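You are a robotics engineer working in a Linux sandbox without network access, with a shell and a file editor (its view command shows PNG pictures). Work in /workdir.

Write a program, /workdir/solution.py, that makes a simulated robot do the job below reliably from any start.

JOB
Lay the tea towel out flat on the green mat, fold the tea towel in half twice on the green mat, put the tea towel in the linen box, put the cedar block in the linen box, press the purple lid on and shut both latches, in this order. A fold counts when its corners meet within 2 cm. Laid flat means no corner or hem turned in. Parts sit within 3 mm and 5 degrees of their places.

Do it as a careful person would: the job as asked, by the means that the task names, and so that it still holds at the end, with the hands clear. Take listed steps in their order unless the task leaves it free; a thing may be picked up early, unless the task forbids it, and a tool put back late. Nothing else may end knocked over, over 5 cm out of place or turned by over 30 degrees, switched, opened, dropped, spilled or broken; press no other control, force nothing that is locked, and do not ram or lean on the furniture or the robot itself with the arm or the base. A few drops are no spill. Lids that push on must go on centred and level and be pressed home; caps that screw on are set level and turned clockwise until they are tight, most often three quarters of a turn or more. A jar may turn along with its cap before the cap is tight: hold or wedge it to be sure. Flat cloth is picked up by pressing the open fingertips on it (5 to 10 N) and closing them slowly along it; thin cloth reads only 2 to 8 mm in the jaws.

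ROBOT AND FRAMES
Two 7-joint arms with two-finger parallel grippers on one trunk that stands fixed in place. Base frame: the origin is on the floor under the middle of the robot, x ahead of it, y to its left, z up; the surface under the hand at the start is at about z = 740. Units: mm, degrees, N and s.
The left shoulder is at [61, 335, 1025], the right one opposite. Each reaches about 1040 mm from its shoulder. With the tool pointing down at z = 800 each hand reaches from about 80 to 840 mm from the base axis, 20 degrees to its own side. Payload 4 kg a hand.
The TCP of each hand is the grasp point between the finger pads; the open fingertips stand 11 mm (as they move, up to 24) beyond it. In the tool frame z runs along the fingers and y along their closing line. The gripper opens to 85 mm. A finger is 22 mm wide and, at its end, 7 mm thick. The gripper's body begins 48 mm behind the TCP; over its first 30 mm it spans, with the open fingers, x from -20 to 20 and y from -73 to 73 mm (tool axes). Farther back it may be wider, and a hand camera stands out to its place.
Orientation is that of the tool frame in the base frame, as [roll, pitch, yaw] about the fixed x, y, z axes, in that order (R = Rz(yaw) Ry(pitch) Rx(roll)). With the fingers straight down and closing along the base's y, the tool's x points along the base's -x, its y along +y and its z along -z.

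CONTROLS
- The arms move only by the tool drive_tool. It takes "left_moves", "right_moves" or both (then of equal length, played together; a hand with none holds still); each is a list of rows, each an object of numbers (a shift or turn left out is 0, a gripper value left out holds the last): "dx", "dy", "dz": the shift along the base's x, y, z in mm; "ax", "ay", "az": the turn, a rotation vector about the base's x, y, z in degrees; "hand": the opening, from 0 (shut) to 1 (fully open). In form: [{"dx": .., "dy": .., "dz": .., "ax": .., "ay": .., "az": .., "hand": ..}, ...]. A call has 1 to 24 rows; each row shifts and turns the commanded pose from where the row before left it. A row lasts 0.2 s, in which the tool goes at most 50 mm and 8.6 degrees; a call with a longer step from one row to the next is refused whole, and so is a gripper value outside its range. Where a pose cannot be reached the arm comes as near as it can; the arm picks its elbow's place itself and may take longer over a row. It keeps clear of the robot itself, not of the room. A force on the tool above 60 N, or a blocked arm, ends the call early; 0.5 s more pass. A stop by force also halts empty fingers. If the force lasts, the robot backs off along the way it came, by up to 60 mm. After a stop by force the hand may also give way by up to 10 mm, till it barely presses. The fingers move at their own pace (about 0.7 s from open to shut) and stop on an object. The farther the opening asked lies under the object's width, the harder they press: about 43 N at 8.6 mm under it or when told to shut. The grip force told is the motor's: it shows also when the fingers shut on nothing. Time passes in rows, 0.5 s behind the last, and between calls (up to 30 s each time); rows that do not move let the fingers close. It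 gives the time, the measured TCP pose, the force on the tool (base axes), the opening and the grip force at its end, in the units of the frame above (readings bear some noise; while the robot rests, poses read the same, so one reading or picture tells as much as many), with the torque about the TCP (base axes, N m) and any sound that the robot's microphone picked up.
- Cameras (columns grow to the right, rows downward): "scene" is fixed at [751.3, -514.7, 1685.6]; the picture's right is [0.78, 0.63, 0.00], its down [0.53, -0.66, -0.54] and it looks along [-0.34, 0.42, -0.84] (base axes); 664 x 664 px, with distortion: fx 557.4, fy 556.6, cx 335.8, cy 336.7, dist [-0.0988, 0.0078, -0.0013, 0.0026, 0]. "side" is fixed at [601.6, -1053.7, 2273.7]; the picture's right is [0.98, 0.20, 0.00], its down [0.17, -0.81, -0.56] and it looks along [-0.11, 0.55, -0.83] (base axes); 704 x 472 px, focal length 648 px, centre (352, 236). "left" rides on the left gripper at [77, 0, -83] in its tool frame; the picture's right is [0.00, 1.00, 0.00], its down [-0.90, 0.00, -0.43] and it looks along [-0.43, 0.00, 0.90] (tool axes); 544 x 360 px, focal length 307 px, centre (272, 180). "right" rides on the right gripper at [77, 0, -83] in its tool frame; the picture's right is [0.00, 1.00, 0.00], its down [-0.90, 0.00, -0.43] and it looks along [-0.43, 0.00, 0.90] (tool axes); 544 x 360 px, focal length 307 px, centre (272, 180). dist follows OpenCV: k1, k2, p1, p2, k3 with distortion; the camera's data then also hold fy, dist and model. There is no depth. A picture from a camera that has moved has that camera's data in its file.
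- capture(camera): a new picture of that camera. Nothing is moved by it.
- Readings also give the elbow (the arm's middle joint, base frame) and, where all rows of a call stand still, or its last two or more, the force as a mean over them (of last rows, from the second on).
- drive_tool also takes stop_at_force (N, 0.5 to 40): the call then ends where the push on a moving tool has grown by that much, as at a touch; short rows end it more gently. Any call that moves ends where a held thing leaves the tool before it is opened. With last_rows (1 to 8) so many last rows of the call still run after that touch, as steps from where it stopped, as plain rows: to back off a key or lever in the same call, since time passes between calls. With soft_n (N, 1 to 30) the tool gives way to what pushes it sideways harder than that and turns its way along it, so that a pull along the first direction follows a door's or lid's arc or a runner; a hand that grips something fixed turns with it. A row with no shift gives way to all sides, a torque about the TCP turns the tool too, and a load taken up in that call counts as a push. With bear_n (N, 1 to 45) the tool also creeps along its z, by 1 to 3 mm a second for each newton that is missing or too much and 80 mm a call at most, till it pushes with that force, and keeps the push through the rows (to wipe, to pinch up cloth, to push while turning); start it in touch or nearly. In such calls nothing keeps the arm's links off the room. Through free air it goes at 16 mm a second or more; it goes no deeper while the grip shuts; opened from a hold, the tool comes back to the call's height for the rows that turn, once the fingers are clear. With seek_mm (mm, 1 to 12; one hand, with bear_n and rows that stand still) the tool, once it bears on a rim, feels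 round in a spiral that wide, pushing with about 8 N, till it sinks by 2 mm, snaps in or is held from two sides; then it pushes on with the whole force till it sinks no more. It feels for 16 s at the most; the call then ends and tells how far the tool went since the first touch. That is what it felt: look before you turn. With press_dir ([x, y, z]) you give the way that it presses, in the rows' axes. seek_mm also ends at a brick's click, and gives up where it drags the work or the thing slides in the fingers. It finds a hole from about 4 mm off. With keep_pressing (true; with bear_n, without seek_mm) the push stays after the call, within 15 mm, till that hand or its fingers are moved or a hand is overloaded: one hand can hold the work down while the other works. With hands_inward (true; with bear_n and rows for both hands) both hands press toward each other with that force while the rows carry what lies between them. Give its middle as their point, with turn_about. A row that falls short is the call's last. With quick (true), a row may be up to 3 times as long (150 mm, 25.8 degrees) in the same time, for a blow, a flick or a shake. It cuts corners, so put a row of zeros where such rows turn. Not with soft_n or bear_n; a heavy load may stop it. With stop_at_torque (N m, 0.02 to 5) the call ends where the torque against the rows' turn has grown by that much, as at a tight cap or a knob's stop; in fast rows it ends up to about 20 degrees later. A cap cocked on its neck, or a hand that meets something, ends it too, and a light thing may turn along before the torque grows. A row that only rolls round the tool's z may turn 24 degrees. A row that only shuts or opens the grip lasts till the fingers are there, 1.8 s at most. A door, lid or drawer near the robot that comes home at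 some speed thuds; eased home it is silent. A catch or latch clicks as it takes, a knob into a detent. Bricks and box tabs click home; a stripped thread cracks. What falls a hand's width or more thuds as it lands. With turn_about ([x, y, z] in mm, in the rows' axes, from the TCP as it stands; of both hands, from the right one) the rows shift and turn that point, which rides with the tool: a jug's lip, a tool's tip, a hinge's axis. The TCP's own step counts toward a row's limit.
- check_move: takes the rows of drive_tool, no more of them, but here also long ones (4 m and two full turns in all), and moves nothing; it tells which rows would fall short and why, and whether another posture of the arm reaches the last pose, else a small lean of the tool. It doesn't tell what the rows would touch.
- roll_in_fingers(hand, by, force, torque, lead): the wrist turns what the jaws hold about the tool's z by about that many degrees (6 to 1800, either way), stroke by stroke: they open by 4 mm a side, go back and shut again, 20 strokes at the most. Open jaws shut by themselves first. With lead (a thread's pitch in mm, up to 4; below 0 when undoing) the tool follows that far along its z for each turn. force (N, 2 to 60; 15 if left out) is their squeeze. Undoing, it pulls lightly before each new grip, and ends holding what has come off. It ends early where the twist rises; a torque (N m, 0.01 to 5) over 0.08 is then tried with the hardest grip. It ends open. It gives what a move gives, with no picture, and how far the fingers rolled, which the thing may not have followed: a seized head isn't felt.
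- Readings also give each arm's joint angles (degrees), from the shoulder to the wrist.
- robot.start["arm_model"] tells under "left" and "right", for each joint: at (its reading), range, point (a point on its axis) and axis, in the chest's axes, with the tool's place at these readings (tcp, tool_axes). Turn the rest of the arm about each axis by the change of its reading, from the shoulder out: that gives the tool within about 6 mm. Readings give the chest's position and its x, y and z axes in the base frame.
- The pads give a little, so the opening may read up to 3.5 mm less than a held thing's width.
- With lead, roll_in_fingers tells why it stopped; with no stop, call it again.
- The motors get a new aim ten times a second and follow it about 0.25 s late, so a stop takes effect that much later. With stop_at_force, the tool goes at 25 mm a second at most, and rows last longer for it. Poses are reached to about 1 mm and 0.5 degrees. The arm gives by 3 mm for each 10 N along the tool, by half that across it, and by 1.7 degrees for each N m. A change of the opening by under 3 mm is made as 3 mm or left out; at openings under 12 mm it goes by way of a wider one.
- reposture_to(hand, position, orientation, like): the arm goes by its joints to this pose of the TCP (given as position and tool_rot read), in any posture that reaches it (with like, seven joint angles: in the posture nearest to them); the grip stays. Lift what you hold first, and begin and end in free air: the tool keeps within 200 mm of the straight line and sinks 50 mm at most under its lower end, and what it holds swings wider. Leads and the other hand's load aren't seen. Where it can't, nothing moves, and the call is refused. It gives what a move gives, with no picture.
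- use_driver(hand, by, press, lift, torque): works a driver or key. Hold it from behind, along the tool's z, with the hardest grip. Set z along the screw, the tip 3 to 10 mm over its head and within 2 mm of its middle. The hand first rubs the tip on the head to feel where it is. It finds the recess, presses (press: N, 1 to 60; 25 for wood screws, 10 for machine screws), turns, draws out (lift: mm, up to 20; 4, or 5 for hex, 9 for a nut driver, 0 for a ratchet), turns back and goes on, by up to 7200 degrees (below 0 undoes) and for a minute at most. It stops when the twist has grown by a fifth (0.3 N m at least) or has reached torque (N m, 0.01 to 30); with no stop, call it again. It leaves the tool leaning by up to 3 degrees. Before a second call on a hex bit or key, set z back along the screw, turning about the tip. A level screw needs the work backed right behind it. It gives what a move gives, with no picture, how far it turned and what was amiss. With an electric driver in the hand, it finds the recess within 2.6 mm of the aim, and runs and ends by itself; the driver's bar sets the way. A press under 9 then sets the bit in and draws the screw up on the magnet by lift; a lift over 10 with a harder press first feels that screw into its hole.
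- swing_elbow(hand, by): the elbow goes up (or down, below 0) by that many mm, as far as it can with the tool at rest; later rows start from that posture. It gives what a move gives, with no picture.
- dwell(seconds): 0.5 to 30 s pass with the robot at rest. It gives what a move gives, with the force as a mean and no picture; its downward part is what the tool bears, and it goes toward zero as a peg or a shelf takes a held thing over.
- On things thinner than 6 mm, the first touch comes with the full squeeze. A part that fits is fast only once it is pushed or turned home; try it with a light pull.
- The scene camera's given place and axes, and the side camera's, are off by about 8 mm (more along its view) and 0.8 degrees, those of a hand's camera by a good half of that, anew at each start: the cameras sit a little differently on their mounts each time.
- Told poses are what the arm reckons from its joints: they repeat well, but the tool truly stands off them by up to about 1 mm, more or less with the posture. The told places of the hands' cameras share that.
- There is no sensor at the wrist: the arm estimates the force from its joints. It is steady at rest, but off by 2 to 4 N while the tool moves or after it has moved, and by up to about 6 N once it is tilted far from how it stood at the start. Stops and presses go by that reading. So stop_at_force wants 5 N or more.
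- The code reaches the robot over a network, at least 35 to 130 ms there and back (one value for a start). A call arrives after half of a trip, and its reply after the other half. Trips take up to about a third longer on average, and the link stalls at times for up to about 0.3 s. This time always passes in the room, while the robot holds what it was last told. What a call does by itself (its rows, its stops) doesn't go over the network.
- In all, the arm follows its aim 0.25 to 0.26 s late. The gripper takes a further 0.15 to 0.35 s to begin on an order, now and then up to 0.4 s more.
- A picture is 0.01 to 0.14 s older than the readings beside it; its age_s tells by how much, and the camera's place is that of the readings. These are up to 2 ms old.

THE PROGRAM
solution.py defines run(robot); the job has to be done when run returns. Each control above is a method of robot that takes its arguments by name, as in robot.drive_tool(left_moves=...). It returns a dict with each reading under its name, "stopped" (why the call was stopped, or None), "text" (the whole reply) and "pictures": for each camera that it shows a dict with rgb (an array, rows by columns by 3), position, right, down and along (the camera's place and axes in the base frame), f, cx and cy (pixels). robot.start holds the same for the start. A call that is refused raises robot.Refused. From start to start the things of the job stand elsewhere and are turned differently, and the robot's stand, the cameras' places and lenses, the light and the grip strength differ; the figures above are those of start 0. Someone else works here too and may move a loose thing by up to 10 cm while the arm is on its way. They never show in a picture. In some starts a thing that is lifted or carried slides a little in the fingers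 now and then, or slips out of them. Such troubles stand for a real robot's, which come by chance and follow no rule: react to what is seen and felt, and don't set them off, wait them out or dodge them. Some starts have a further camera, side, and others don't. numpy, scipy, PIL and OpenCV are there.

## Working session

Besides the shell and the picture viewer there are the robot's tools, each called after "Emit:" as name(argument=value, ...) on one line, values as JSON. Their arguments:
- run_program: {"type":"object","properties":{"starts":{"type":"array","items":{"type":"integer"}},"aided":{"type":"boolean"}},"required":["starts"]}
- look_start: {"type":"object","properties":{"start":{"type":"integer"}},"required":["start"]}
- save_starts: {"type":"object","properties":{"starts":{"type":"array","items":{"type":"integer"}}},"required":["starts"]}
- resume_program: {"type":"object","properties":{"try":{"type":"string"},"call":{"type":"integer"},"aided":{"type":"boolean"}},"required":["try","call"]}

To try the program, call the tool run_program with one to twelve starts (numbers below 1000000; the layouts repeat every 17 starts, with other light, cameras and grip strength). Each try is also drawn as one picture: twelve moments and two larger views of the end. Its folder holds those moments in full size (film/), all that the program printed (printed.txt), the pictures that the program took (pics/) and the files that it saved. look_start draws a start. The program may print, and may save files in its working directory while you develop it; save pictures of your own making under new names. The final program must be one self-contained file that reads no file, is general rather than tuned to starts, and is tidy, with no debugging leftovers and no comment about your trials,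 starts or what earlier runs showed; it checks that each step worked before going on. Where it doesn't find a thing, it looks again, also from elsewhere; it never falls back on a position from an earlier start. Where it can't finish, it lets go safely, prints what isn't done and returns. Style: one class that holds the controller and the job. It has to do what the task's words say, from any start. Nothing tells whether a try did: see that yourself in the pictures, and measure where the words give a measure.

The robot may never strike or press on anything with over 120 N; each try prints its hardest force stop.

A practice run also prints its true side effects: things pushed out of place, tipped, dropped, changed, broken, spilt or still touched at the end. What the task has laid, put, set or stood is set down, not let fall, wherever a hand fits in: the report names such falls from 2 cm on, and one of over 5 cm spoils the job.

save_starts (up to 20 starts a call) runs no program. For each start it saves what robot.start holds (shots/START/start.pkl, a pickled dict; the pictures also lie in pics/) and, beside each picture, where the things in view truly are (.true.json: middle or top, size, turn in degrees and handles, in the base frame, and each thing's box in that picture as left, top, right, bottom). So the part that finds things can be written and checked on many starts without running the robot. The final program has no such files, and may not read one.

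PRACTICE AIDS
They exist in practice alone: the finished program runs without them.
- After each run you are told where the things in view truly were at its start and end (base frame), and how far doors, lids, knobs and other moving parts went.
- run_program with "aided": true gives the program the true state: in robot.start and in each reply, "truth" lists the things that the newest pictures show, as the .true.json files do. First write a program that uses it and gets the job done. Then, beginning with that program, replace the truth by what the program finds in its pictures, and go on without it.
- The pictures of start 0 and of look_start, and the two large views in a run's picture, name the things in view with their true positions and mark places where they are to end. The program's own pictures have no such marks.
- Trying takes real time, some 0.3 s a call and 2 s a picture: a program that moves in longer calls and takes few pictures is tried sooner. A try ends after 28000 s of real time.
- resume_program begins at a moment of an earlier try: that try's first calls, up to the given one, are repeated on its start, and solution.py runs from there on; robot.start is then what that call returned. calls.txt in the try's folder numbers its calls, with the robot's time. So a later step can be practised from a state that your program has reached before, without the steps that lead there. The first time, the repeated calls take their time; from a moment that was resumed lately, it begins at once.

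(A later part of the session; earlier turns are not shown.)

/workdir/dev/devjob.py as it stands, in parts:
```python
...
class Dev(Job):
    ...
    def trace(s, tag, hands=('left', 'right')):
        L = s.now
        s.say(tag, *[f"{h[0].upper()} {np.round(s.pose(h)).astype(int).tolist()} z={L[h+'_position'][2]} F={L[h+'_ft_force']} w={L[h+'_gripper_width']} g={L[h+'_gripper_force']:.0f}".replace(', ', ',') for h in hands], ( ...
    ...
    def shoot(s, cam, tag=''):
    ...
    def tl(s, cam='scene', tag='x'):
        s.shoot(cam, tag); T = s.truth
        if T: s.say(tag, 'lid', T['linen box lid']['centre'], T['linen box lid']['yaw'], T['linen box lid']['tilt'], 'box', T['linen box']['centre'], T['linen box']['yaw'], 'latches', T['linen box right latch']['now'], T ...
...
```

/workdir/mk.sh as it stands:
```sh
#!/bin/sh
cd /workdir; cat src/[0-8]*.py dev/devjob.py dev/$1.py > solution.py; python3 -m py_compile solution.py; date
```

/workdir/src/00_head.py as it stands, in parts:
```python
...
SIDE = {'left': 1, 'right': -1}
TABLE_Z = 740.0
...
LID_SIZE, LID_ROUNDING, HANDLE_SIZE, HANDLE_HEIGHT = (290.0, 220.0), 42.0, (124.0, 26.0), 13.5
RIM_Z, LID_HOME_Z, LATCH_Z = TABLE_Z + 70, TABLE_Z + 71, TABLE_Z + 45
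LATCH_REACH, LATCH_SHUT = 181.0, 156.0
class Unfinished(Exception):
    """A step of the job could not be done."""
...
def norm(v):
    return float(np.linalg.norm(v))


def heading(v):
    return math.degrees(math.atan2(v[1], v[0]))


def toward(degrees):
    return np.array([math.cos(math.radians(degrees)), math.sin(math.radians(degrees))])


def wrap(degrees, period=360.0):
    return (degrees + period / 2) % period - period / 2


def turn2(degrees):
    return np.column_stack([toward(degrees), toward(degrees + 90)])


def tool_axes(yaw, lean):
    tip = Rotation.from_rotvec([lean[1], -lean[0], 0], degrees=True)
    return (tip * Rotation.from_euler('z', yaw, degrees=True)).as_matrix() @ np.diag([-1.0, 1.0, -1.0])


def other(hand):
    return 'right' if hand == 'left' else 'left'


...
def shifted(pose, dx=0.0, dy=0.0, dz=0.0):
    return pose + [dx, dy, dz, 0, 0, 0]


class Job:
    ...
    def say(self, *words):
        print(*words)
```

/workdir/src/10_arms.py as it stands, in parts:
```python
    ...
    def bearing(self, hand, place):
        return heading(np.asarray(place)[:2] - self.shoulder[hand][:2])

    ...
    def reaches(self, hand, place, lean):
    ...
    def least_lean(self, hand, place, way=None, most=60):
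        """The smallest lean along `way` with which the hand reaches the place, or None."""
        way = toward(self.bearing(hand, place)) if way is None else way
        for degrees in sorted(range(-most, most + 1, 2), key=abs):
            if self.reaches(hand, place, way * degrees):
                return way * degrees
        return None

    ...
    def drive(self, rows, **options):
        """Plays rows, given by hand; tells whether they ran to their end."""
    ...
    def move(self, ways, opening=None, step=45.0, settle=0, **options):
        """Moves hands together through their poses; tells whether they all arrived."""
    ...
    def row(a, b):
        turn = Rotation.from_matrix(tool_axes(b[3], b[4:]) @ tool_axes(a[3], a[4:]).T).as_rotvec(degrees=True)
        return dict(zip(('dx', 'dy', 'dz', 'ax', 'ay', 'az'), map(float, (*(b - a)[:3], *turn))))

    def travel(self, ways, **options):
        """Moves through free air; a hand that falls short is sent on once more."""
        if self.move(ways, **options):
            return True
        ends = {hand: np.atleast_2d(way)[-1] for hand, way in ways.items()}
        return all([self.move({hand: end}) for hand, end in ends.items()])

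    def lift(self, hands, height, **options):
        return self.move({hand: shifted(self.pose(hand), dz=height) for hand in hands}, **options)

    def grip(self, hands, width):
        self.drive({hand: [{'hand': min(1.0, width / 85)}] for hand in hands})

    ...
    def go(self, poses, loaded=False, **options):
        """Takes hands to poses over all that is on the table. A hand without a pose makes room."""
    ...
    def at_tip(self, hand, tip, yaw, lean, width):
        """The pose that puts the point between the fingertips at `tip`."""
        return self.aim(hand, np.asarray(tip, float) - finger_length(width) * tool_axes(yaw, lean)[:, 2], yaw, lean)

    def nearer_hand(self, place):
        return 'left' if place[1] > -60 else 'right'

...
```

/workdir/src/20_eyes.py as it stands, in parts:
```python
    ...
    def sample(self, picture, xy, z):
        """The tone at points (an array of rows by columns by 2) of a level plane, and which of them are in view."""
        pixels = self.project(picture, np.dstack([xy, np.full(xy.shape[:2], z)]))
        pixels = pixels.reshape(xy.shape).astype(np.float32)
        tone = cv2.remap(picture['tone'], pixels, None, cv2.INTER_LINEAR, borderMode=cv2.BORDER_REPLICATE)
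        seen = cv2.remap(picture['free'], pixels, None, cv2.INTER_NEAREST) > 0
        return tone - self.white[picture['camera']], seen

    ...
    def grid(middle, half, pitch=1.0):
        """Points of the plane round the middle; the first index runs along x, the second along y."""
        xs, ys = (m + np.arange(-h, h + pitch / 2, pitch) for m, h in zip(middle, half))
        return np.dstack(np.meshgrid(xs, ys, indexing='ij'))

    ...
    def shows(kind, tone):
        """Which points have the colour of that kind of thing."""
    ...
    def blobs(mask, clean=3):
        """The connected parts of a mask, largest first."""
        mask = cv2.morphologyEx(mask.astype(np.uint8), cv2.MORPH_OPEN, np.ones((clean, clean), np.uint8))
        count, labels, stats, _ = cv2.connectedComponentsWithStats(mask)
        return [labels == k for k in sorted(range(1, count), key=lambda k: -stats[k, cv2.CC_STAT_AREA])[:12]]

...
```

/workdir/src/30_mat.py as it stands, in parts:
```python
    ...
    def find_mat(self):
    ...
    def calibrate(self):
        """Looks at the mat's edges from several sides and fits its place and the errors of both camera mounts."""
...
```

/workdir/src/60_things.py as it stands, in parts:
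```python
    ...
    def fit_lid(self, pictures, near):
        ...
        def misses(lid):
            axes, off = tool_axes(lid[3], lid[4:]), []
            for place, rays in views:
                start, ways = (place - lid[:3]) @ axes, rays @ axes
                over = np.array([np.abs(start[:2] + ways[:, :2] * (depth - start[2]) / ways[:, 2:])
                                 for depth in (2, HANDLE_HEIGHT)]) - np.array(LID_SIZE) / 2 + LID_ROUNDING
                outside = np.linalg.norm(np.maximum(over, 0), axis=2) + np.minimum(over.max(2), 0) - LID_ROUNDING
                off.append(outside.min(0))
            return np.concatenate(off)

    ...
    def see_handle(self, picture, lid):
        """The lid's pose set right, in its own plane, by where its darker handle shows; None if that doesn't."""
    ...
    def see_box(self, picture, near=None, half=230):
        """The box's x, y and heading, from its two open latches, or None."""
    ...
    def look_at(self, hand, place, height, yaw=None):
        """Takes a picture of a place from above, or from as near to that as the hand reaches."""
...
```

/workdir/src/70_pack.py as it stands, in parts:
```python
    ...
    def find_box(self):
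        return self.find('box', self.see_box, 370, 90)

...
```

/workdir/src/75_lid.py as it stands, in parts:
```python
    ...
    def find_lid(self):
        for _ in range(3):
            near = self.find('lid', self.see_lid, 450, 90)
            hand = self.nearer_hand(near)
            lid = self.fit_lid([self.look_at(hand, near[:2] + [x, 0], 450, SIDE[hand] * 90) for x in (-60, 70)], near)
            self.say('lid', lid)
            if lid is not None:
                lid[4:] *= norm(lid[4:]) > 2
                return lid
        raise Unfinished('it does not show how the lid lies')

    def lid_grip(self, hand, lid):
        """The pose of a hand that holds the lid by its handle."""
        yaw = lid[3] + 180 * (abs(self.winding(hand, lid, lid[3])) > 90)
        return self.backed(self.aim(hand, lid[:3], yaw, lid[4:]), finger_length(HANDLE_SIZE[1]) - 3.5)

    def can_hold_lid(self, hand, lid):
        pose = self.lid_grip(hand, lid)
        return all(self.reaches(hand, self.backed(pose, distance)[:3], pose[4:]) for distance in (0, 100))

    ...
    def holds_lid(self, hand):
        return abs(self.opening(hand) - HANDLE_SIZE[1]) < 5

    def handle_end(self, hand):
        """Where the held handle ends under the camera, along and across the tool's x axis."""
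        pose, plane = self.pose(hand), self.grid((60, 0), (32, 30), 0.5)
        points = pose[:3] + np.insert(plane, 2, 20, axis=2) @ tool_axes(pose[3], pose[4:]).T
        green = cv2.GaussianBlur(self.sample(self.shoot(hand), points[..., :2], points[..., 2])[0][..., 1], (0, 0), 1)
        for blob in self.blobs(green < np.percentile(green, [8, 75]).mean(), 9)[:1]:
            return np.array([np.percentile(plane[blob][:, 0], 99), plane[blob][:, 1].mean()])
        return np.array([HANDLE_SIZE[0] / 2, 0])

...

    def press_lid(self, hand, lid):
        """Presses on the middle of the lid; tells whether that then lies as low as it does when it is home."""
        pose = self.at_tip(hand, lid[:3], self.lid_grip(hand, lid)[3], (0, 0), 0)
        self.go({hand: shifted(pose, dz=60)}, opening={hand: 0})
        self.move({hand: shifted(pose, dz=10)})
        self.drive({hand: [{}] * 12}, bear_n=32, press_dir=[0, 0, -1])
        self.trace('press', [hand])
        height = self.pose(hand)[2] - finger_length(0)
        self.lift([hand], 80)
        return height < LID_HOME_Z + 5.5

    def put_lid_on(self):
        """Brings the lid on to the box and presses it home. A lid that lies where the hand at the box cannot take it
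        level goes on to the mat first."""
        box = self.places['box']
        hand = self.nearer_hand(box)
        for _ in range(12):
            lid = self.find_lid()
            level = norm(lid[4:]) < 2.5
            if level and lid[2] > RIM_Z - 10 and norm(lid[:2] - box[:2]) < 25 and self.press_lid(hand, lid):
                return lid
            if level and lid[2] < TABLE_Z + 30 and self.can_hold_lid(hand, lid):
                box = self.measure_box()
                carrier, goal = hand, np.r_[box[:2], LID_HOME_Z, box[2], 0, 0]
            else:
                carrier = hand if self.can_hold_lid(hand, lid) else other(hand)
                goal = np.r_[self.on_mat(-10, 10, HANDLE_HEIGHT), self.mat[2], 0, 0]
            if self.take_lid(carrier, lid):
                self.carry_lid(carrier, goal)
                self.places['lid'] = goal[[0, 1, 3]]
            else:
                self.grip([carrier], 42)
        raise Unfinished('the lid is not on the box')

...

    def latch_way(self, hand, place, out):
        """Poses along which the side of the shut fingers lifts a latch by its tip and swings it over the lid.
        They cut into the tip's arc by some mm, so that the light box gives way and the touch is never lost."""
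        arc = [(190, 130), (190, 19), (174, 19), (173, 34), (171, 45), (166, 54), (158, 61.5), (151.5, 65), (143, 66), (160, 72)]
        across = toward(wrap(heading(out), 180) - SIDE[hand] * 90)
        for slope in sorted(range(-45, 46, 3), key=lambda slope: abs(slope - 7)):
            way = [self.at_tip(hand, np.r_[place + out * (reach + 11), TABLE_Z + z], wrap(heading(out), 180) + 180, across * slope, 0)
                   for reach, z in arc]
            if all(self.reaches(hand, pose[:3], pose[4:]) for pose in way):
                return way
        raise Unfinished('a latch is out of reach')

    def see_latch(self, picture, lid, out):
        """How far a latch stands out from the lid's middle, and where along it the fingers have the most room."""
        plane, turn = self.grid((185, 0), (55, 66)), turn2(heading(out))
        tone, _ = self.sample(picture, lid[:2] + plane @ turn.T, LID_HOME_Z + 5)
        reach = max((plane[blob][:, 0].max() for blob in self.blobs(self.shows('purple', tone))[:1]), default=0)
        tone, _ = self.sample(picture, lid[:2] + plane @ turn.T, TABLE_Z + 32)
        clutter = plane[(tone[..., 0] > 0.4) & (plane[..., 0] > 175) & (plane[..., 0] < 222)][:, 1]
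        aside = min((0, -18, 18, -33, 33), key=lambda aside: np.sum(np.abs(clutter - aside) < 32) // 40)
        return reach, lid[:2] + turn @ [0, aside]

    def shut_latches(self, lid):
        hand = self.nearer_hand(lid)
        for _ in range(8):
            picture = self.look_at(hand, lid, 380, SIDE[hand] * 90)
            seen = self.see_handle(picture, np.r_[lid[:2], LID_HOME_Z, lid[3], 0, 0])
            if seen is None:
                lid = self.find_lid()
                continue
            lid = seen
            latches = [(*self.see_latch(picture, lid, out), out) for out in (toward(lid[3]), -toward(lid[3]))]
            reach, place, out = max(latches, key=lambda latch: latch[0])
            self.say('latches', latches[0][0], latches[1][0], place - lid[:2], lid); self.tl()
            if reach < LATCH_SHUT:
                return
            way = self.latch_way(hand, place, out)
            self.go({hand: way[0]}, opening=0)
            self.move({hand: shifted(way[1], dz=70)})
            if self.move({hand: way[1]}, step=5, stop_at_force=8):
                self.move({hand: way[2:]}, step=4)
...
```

View /workdir/v/a.png

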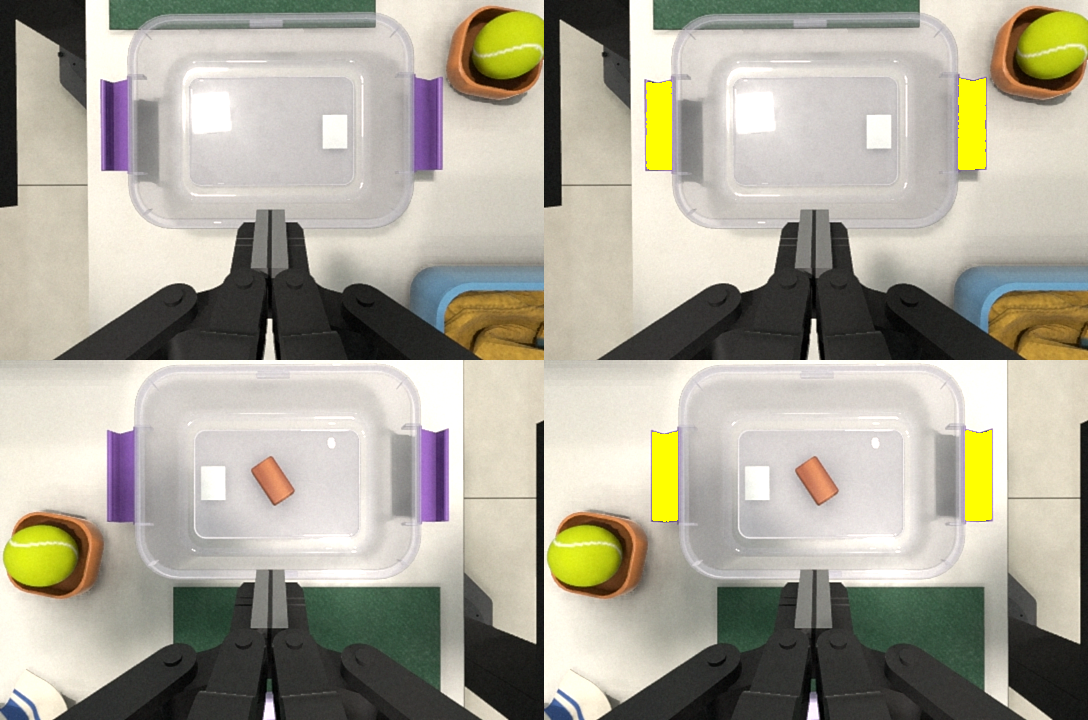

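```bash
cd /workdir && python3 - <<'E'
s=open('src/75_lid.py').read()
s=s.replace('''                lid[4:] *= norm(lid[4:]) > 2
''','''                lid[4:] *= norm(lid[4:]) > 3
''')
a=s.index("    def handle_end("); b=s.index("    def press_lid(")
s=s[:a]+'''    def lid_slide(self, hand):
        """How far the held lid sits off the fingers' middle, along the tool's x axis."""
        pose, plane = self.pose(hand), self.grid((60, 0), (32, 30), 0.5)
        points = pose[:3] + np.insert(plane, 2, 20, axis=2) @ tool_axes(pose[3], pose[4:]).T
        green = cv2.GaussianBlur(self.sample(self.shoot(hand), points[..., :2], points[..., 2])[0][..., 1], (0, 0), 1)
        for blob in self.blobs(green < np.percentile(green, [8, 75]).mean(), 9)[:1]:
            return np.percentile(plane[blob][:, 0], 99) - HANDLE_SIZE[0] / 2
        return 0.0

    def carry_lid(self, hand, goal):
        """Sets the gripped lid down at the goal, a level pose of the lid, allowing for any slide in the fingers.
        Where it stays up on a rim, it is tried a little to each side."""
        start, pose = self.pose(hand), self.lid_grip(hand, goal)
        height = max(start[2] + 18 + 100 * math.sin(math.radians(norm(start[4:]))), pose[2] + 26)
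        self.lift([hand], 12, step=6)
        self.move({hand: [np.r_[start[:2], height, start[3:]], np.r_[pose[:2], height, pose[3:]], shifted(pose, dz=22)]}, step=25)
        for offset in ((0, 0), (-3, 0), (3, 0), (0, -3), (0, 3), (-5.5, 0), (5.5, 0)):
            if not self.holds_lid(hand):
                break
            there = shifted(pose, *(toward(pose[3]) * self.lid_slide(hand) + turn2(goal[3]) @ offset))
            self.move({hand: shifted(there, dz=20)})
            self.move({hand: shifted(there, dz=-8)}, step=2, stop_at_force=8)
            self.say('lid down', offset, self.pose(hand)[2] - pose[2])
            if self.pose(hand)[2] < pose[2] + 4.5 or goal[2] < RIM_Z - 10 or offset == (5.5, 0):
                break
            self.move({hand: shifted(there, dz=20)}, step=8)
        self.grip([hand], 42)
        self.lift([hand], 60)

    def measure_box(self):
        """The box's place as the mean of two opposite views, whose errors cancel."""
        for _ in range(3):
            box = self.find_box()
            hand = self.nearer_hand(box)
            views = [self.see_box(self.look_at(hand, box, 310, SIDE[hand] * yaw), box) for yaw in (90, 270)]
            if all(view is not None for view in views) and norm(views[0][:2] - views[1][:2]) < 6:
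                return views[0] + np.r_[views[1][:2] - views[0][:2], wrap(views[1][2] - views[0][2], 180)] / 2
        return box

'''+s[b:]
a=s.index("        for _ in range(12):\n            lid = self.find_lid()"); b=s.index("                box = self.measure_box()")
s=s[:a]+'''        for _ in range(16):
            lid = self.find_lid()
            level = norm(lid[4:]) < 3
            on_box = level and lid[2] > RIM_Z - 10 and norm(lid[:2] - box[:2]) < 12
            if on_box and self.press_lid(hand, lid):
                return lid
            if on_box or level and lid[2] < TABLE_Z + 30 and self.can_hold_lid(hand, lid):
'''+s[b:]
a=s.index("    def latch_way(")
s=s[:a]+'''    def latch_way(self, hand, place, out):
        """Poses along which the side of the shut fingers comes down beside a latch, lifts it by its tip and swings it
        over the lid."""
        arc = [(190, 130), (190, 19), (178, 19), (178, 34), (176, 45), (171, 54), (164, 61), (157, 65), (151, 66)]
        across = toward(wrap(heading(out), 180) - SIDE[hand] * 90)
        for slope in sorted(range(-45, 46, 3), key=lambda slope: abs(slope - 7)):
            way = [self.at_tip(hand, np.r_[place + out * (reach + 11), TABLE_Z + z], wrap(heading(out), 180) + 180, across * slope, 0)
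                   for reach, z in arc]
            if all(self.reaches(hand, pose[:3], pose[4:]) for pose in way):
                return way
        raise Unfinished('a latch is out of reach')

    def see_latch(self, picture, lid, out):
        """How far a latch stands out from the lid's middle, and where along it the fingers have the most room."""
        plane, turn = self.grid((185, 0), (55, 66)), turn2(heading(out))
        tone, _ = self.sample(picture, lid[:2] + plane @ turn.T, LID_HOME_Z + 5)
        reach = max((plane[blob][:, 0].max() for blob in self.blobs(self.shows('purple', tone))[:1]), default=0)
        tone, _ = self.sample(picture, lid[:2] + plane @ turn.T, TABLE_Z + 32)
        clutter = plane[(tone[..., 0] > 0.4) & (plane[..., 0] > 175) & (plane[..., 0] < 222)][:, 1]
        aside = min((0, -18, 18, -33, 33), key=lambda aside: np.sum(np.abs(clutter - aside) < 32) // 40)
        return reach, lid[:2] + turn @ [0, aside]

    def hold_box(self, hand, lid):
        """Leaves a hand pressing on the lid, so that the light box stays in its place; tells whether it does."""
        tip = np.r_[lid[:2] + turn2(wrap(lid[3], 180)) @ [35, SIDE[hand] * 52], LID_HOME_Z - 3]
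        lean = self.least_lean(hand, tip + [0, 0, 90])
        if lean is None:
            raise Unfinished('the box is out of reach')
        pose = self.at_tip(hand, tip, self.bearing(hand, tip) + SIDE[hand] * 315, lean, 0)
        self.go({hand: shifted(pose, dz=60)}, opening=0)
        self.move({hand: shifted(pose, dz=10)})
        self.drive({hand: [{}] * 10}, bear_n=26, press_dir=[0, 0, -1], keep_pressing=True)
        return abs(self.pose(hand)[2] - pose[2]) < 9

    def shut_latch(self, hand, place, out):
        way, inward = self.latch_way(hand, place, out), [*map(float, -out), 0.0]
        self.travel({hand: [self.level(hand), shifted(way[0], dz=50), shifted(way[1], dz=75)]})
        if self.move({hand: way[1]}, step=5, stop_at_force=8):
            self.move({hand: way[2]}, step=3, stop_at_force=6)
            self.drive({hand: [{}] * 4}, bear_n=6, press_dir=inward)
            rise = [self.row(a, a + (b - a) / 4) for a, b in zip(way[2:], way[3:]) for _ in range(4)]
            self.drive({hand: rise}, bear_n=6, press_dir=inward)
            self.trace('risen', [hand])
            self.drive({hand: [{}] * 6}, bear_n=14, press_dir=inward)
            self.trace('pushed', [hand])
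            self.move({hand: shifted(self.pose(hand), *(out * 15), 5)})
        self.travel({hand: self.level(hand)})

    def shut_latches(self, lid):
        hand = self.nearer_hand(lid)
        for _ in range(6):
            picture = self.look_at(hand, lid, 380, SIDE[hand] * 90)
            seen = self.see_handle(picture, np.r_[lid[:2], LID_HOME_Z, lid[3], 0, 0])
            if seen is None:
                lid = self.find_lid()
                continue
            lid = seen
            latches = [(*self.see_latch(picture, lid, out), out) for out in (toward(lid[3]), -toward(lid[3]))]
            self.say('latches', latches[0][0], latches[1][0], latches[0][1] - lid[:2]); self.tl()
            latches = [latch for latch in latches if latch[0] > LATCH_SHUT]
            if not latches:
                return
            if self.hold_box(other(hand), lid):
                for _, place, out in latches:
                    self.shut_latch(hand, place, out)
            self.lift([other(hand)], 60)
        raise Unfinished('the latches are not both shut')
'''
open('src/75_lid.py','w').write(s)
s=open('src/60_things.py').read()
s=s.replace("for depth in (2, HANDLE_HEIGHT)","for depth in (4, HANDLE_HEIGHT)")
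open('src/60_things.py','w').write(s)
E
cat > dev/e36.py <<'E'
def run(robot):
    s = Dev(robot)
    try:
        s.find_mat(); s.calibrate(); s.find_box()
        lid = s.put_lid_on(); s.tl()
        s.shut_latches(lid); s.go({})
    except Exception:
        import traceback; s.say(traceback.format_exc())
E
./mk.sh e36
```

```text
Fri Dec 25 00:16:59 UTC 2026
```

Emit:
run_program(starts=[17,22,31], aided=true)

```text
start 17: the program ran to its end; ended at 182 s after 103 calls; force stops 0; side effects: none; picture: runs/036_start17/film.png
truly, at the start (base frame, mm): tea towel middle [700.0, -63.0, 762.0], its own corners [[757.0, 39.0, 742.0], [650.0, -60.0, 741.0], [682.0, -189.0, 742.0], [801.0, -45.0, 741.0]], 24% lying open; green mat top [390.0, -20.0, 743.0], turned -90.0 degrees; linen box top [425.0, -368.0, 744.0], turned -180.0 degrees; cedar block middle [664.0, 218.0, 749.0], turned -156.0 degrees; linen box lid middle [390.0, 338.0, 749.0], turned -180.0 degrees; linen box middle [425.0, -368.0, 775.0], turned -180.0 degrees; linen box left latch middle [589.0, -368.0, 784.0], turned to 118.0 degrees (shut 0.0, open 120.0); tennis ball middle [656.0, -239.0, 778.0], turned 125.0 degrees; ball dish middle [656.0, -239.0, 755.0], turned -55.0 degrees; linen box right latch middle [262.0, -368.0, 784.0], turned to 118.0 degrees (shut 0.0, open 120.0)
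truly, at the end (base frame, mm): tea towel middle [700.0, -63.0, 762.0], its own corners [[757.0, 39.0, 742.0], [650.0, -60.0, 741.0], [682.0, -189.0, 742.0], [801.0, -45.0, 741.0]], 24% lying open; green mat top [390.0, -20.0, 743.0], turned -90.0 degrees; linen box top [425.0, -365.0, 744.0], turned 179.0 degrees; cedar block middle [664.0, 218.0, 749.0], turned -156.0 degrees; linen box lid middle [425.0, -365.0, 807.0], turned 179.0 degrees; pawn middle [395.0, 727.0, 760.0], turned -83.0 degrees; die middle [452.0, 727.0, 751.0], turned -85.0 degrees; pawn middle [395.0, 783.0, 760.0], turned -97.0 degrees; dice shaker middle [515.0, 727.0, 760.0], turned -87.0 degrees; linen box right latch middle [279.0, -362.0, 806.0], turned to -0.0 degrees (shut 0.0, open 120.0); counter tub middle [452.0, 783.0, 757.0], turned -92.0 degrees; linen box middle [425.0, -365.0, 775.0], turned 179.0 degrees; counter tub middle [452.0, 839.0, 757.0], turned -93.0 degrees; card pack middle [512.0, 815.0, 761.0], turned -94.0 degrees; linen box left latch middle [570.0, -368.0, 806.0], turned to -0.0 degrees (shut 0.0, open 120.0); die middle [452.0, 895.0, 751.0], turned -84.0 degrees
truly, parts that move: linen box left latch turns from 0 (shut) to 120 (open) degrees: 118 at the start, -0 to 118.3 on the way, -0 at the end; linen box right latch turns from 0 (shut) to 120 (open) degrees: 118 at the start, -0 to 120 on the way, -0 at the end

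start 22: the program ran to its end; ended at 161 s after 95 calls; force stops 0; side effects: none; picture: runs/036_start22/film.png
truly, at the start (base frame, mm): tea towel middle [771.0, -15.0, 762.0], its own corners [[732.0, 114.0, 742.0], [717.0, -35.0, 741.0], [834.0, -85.0, 741.0], [838.0, 52.0, 741.0]], 23% lying open; green mat top [490.0, 30.0, 743.0], turned -90.0 degrees; linen box top [525.0, -318.0, 744.0], turned 180.0 degrees; cedar block middle [746.0, 441.0, 749.0], turned -73.0 degrees; linen box lid middle [490.0, 388.0, 749.0], turned 180.0 degrees; linen box middle [525.0, -318.0, 775.0], turned 180.0 degrees; linen box right latch middle [362.0, -318.0, 784.0], turned to 118.0 degrees (shut 0.0, open 120.0); linen box left latch middle [688.0, -318.0, 784.0], turned to 118.0 degrees (shut 0.0, open 120.0); tennis ball middle [750.0, -274.0, 778.0], turned 108.0 degrees; ball dish middle [750.0, -274.0, 755.0], turned -72.0 degrees
truly, at the end (base frame, mm): tea towel middle [771.0, -15.0, 762.0], its own corners [[732.0, 114.0, 742.0], [717.0, -35.0, 741.0], [834.0, -85.0, 741.0], [838.0, 52.0, 741.0]], 23% lying open; green mat top [490.0, 30.0, 743.0], turned -90.0 degrees; cedar block middle [746.0, 441.0, 749.0], turned -73.0 degrees; linen box lid middle [525.0, -316.0, 807.0], turned 179.0 degrees; pawn middle [495.0, 777.0, 760.0], turned -83.0 degrees; linen box right latch middle [380.0, -313.0, 806.0], turned to -0.0 degrees (shut 0.0, open 120.0); die middle [552.0, 777.0, 751.0], turned -85.0 degrees; pawn middle [495.0, 833.0, 760.0], turned -97.0 degrees; counter tub middle [552.0, 833.0, 757.0], turned -92.0 degrees; dice shaker middle [615.0, 777.0, 760.0], turned -87.0 degrees; linen box middle [525.0, -316.0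, 775.0], turned 179.0 degrees; counter tub middle [552.0, 889.0, 757.0], turned -93.0 degrees; card pack middle [612.0, 865.0, 761.0], turned -94.0 degrees
truly, parts that move: linen box right latch turns from 0 (shut) to 120 (open) degrees: 118 at the start, -0 to 120 on the way, -0 at the end; linen box left latch turns from 0 (shut) to 120 (open) degrees: 118 at the start, -0 to 118.6 on the way, -0 at the end

start 31: the program ran to its end; ended at 177 s after 101 calls; force stops 0; side effects: none; picture: runs/036_start31/film.png
truly, at the start (base frame, mm): tea towel middle [794.0, -31.0, 763.0], its own corners [[759.0, 87.0, 741.0], [748.0, -57.0, 742.0], [829.0, -145.0, 741.0], [855.0, 42.0, 741.0]], 21% lying open; green mat top [490.0, -20.0, 743.0], turned -90.0 degrees; linen box top [525.0, -368.0, 744.0], turned -180.0 degrees; cedar block middle [682.0, 319.0, 749.0], turned 175.0 degrees; linen box lid middle [490.0, 338.0, 749.0], turned -180.0 degrees; linen box middle [525.0, -368.0, 775.0], turned -180.0 degrees; linen box right latch middle [362.0, -368.0, 784.0], turned to 118.0 degrees (shut 0.0, open 120.0); linen box left latch middle [689.0, -368.0, 784.0], turned to 118.0 degrees (shut 0.0, open 120.0); tennis ball middle [780.0, -284.0, 778.0], turned 79.0 degrees; ball dish middle [780.0, -284.0, 755.0], turned -101.0 degrees
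truly, at the end (base frame, mm): tea towel middle [794.0, -31.0, 763.0], its own corners [[759.0, 87.0, 741.0], [748.0, -57.0, 742.0], [829.0, -145.0, 741.0], [855.0, 42.0, 741.0]], 21% lying open; green mat top [490.0, -20.0, 743.0], turned -90.0 degrees; linen box top [525.0, -366.0, 744.0], turned 179.0 degrees; cedar block middle [682.0, 319.0, 749.0], turned 175.0 degrees; linen box lid middle [525.0, -366.0, 807.0], turned 179.0 degrees; linen box right latch middle [380.0, -364.0, 806.0], turned to -0.0 degrees (shut 0.0, open 120.0); pawn middle [495.0, 727.0, 760.0], turned -83.0 degrees; pawn middle [495.0, 783.0, 760.0], turned -97.0 degrees; die middle [552.0, 727.0, 751.0], turned -85.0 degrees; counter tub middle [552.0, 783.0, 757.0], turned -92.0 degrees; linen box middle [525.0, -366.0, 775.0], turned 179.0 degrees; dice shaker middle [615.0, 727.0, 760.0], turned -87.0 degrees; counter tub middle [552.0, 839.0, 757.0], turned -93.0 degrees; card pack middle [612.0, 815.0, 761.0], turned -94.0 degrees; linen box left latch middle [671.0, -367.0, 806.0], turned to -0.0 degrees (shut 0.0, open 120.0); die middle [552.0, 895.0, 751.0], turned -84.0 degrees
truly, parts that move: linen box right latch turns from 0 (shut) to 120 (open) degrees: 118 at the start, -0 to 120 on the way, -0 at the end; linen box left latch turns from 0 (shut) to 120 (open) degrees: 118 at the start, -0 to 118.4 on the way, -0 at the end
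```

```bash
cd /workdir; for r in runs/036*; do echo == $r; grep -v " cap \|gripped\|handle\|unwind\|SHORT\|\] lid \[\|press" $r/log.txt | sed 's/ [0-9]*r\]/]/;s/, /,/g' | cut -c1-120 | tail -18; done
```

```text
== runs/036_start17
[24s] unwound [-37.4,22.9,-6.4,92.2,-19.6,79.7,127.4]
[38s] unwound [-43.5,18.8,-4.1,82.8,-18.4,95.0,130.7]
[61s] lid down (0,0) 0.3
[102s] SOUND heard snap
[102s] lid down (0,0) 0.3
[119s] x lid [426.0,-367.0,807.0] -180.0 0 box [426.0,-367.0,775.0] -180.0 latches 118.1 118.1
[122s] latches 163.0 163.0 [0.0,0.0]
[122s] x lid [426.0,-367.0,807.0] -180.0 0 box [426.0,-367.0,775.0] -180.0 latches 118.1 118.1
[147s] risen R [583,-371,831,-180,1,6] z=830.6 F=[9.4,0.5,-2.8] w=0.0 g=15 
[149s] pushed R [580,-372,831,-180,1,6] z=831.4 F=[12.4,-1.6,-3.4] w=0.0 g=14 
[166s] risen R [263,-379,826,-180,0,30] z=826.5 F=[-0.6,2.1,1.5] w=0.0 g=19 
[168s] pushed R [272,-379,827,-180,0,30] z=827.0 F=[-11.7,-0.4,1.9] w=0.0 g=14 
[177s] latches 146.0 147.0 [0.0,0.0]
[177s] x lid [425.0,-365.0,807.0] 179.0 0 box [425.0,-365.0,775.0] 179.0 latches -0.0 -0.0
== runs/036_start22
[41s] lid down (0,0) 0.1
[81s] SOUND heard snap
[81s] lid down (0,0) -0.2
[99s] x lid [527.0,-318.0,807.0] -179.0 0 box [527.0,-318.0,775.0] -180.0 latches 118.2 118.2
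[102s] latches 165.0 163.0 [0.5,-33.0]
[102s] x lid [527.0,-318.0,807.0] -179.0 0 box [527.0,-318.0,775.0] -180.0 latches 118.2 118.2
[127s] risen R [686,-356,829,-179,1,6] z=829.3 F=[7.4,-0.7,-0.6] w=0.0 g=11 
[129s] pushed R [682,-358,830,-179,1,5] z=830.0 F=[10.8,-5.0,-0.5] w=0.0 g=11 
[146s] risen R [368,-326,829,-179,0,6] z=829.4 F=[-7.2,-0.3,0.6] w=0.0 g=17 
[148s] pushed R [374,-327,829,-179,0,6] z=829.3 F=[-11.2,-2.3,2.6] w=0.0 g=11 
[156s] latches 147.0 147.0 [-0.5,-33.0]
[156s] x lid [525.0,-316.0,807.0] 179.0 0 box [525.0,-316.0,775.0] 179.0 latches -0.0 -0.0
== runs/036_start31
[24s] unwound [-26.5,34.1,4.5,73.0,-24.5,87.1,125.0]
[37s] unwound [-36.0,27.7,-13.0,70.0,-17.4,93.7,114.3]
[58s] lid down (0,0) 0.2
[97s] SOUND heard snap
[97s] lid down (0,0) 1.1
[114s] x lid [527.0,-367.0,807.0] -180.0 0 box [527.0,-367.0,775.0] -180.0 latches 118.2 118.1
[117s] latches 164.0 162.0 [0.0,0.0]
[117s] x lid [527.0,-367.0,807.0] -180.0 0 box [527.0,-367.0,775.0] -180.0 latches 118.2 118.1
[142s] risen R [690,-369,830,-179,1,6] z=830.4 F=[6.5,-0.5,-2.0] w=0.0 g=19 
[144s] pushed R [687,-371,832,-179,1,6] z=832.3 F=[11.5,-2.1,-1.5] w=0.0 g=20 
[162s] risen R [370,-374,830,-180,0,6] z=830.1 F=[-7.4,-1.1,-1.8] w=0.0 g=19 
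[164s] pushed R [375,-373,830,-180,-1,6] z=829.9 F=[-10.5,-2.5,-0.3] w=0.0 g=19 
[172s] latches 147.0 146.0 [0.0,0.0]
[172s] x lid [525.0,-366.0,807.0] 179.0 0 box [525.0,-366.0,775.0] 179.0 latches -0.0 -0.0
```

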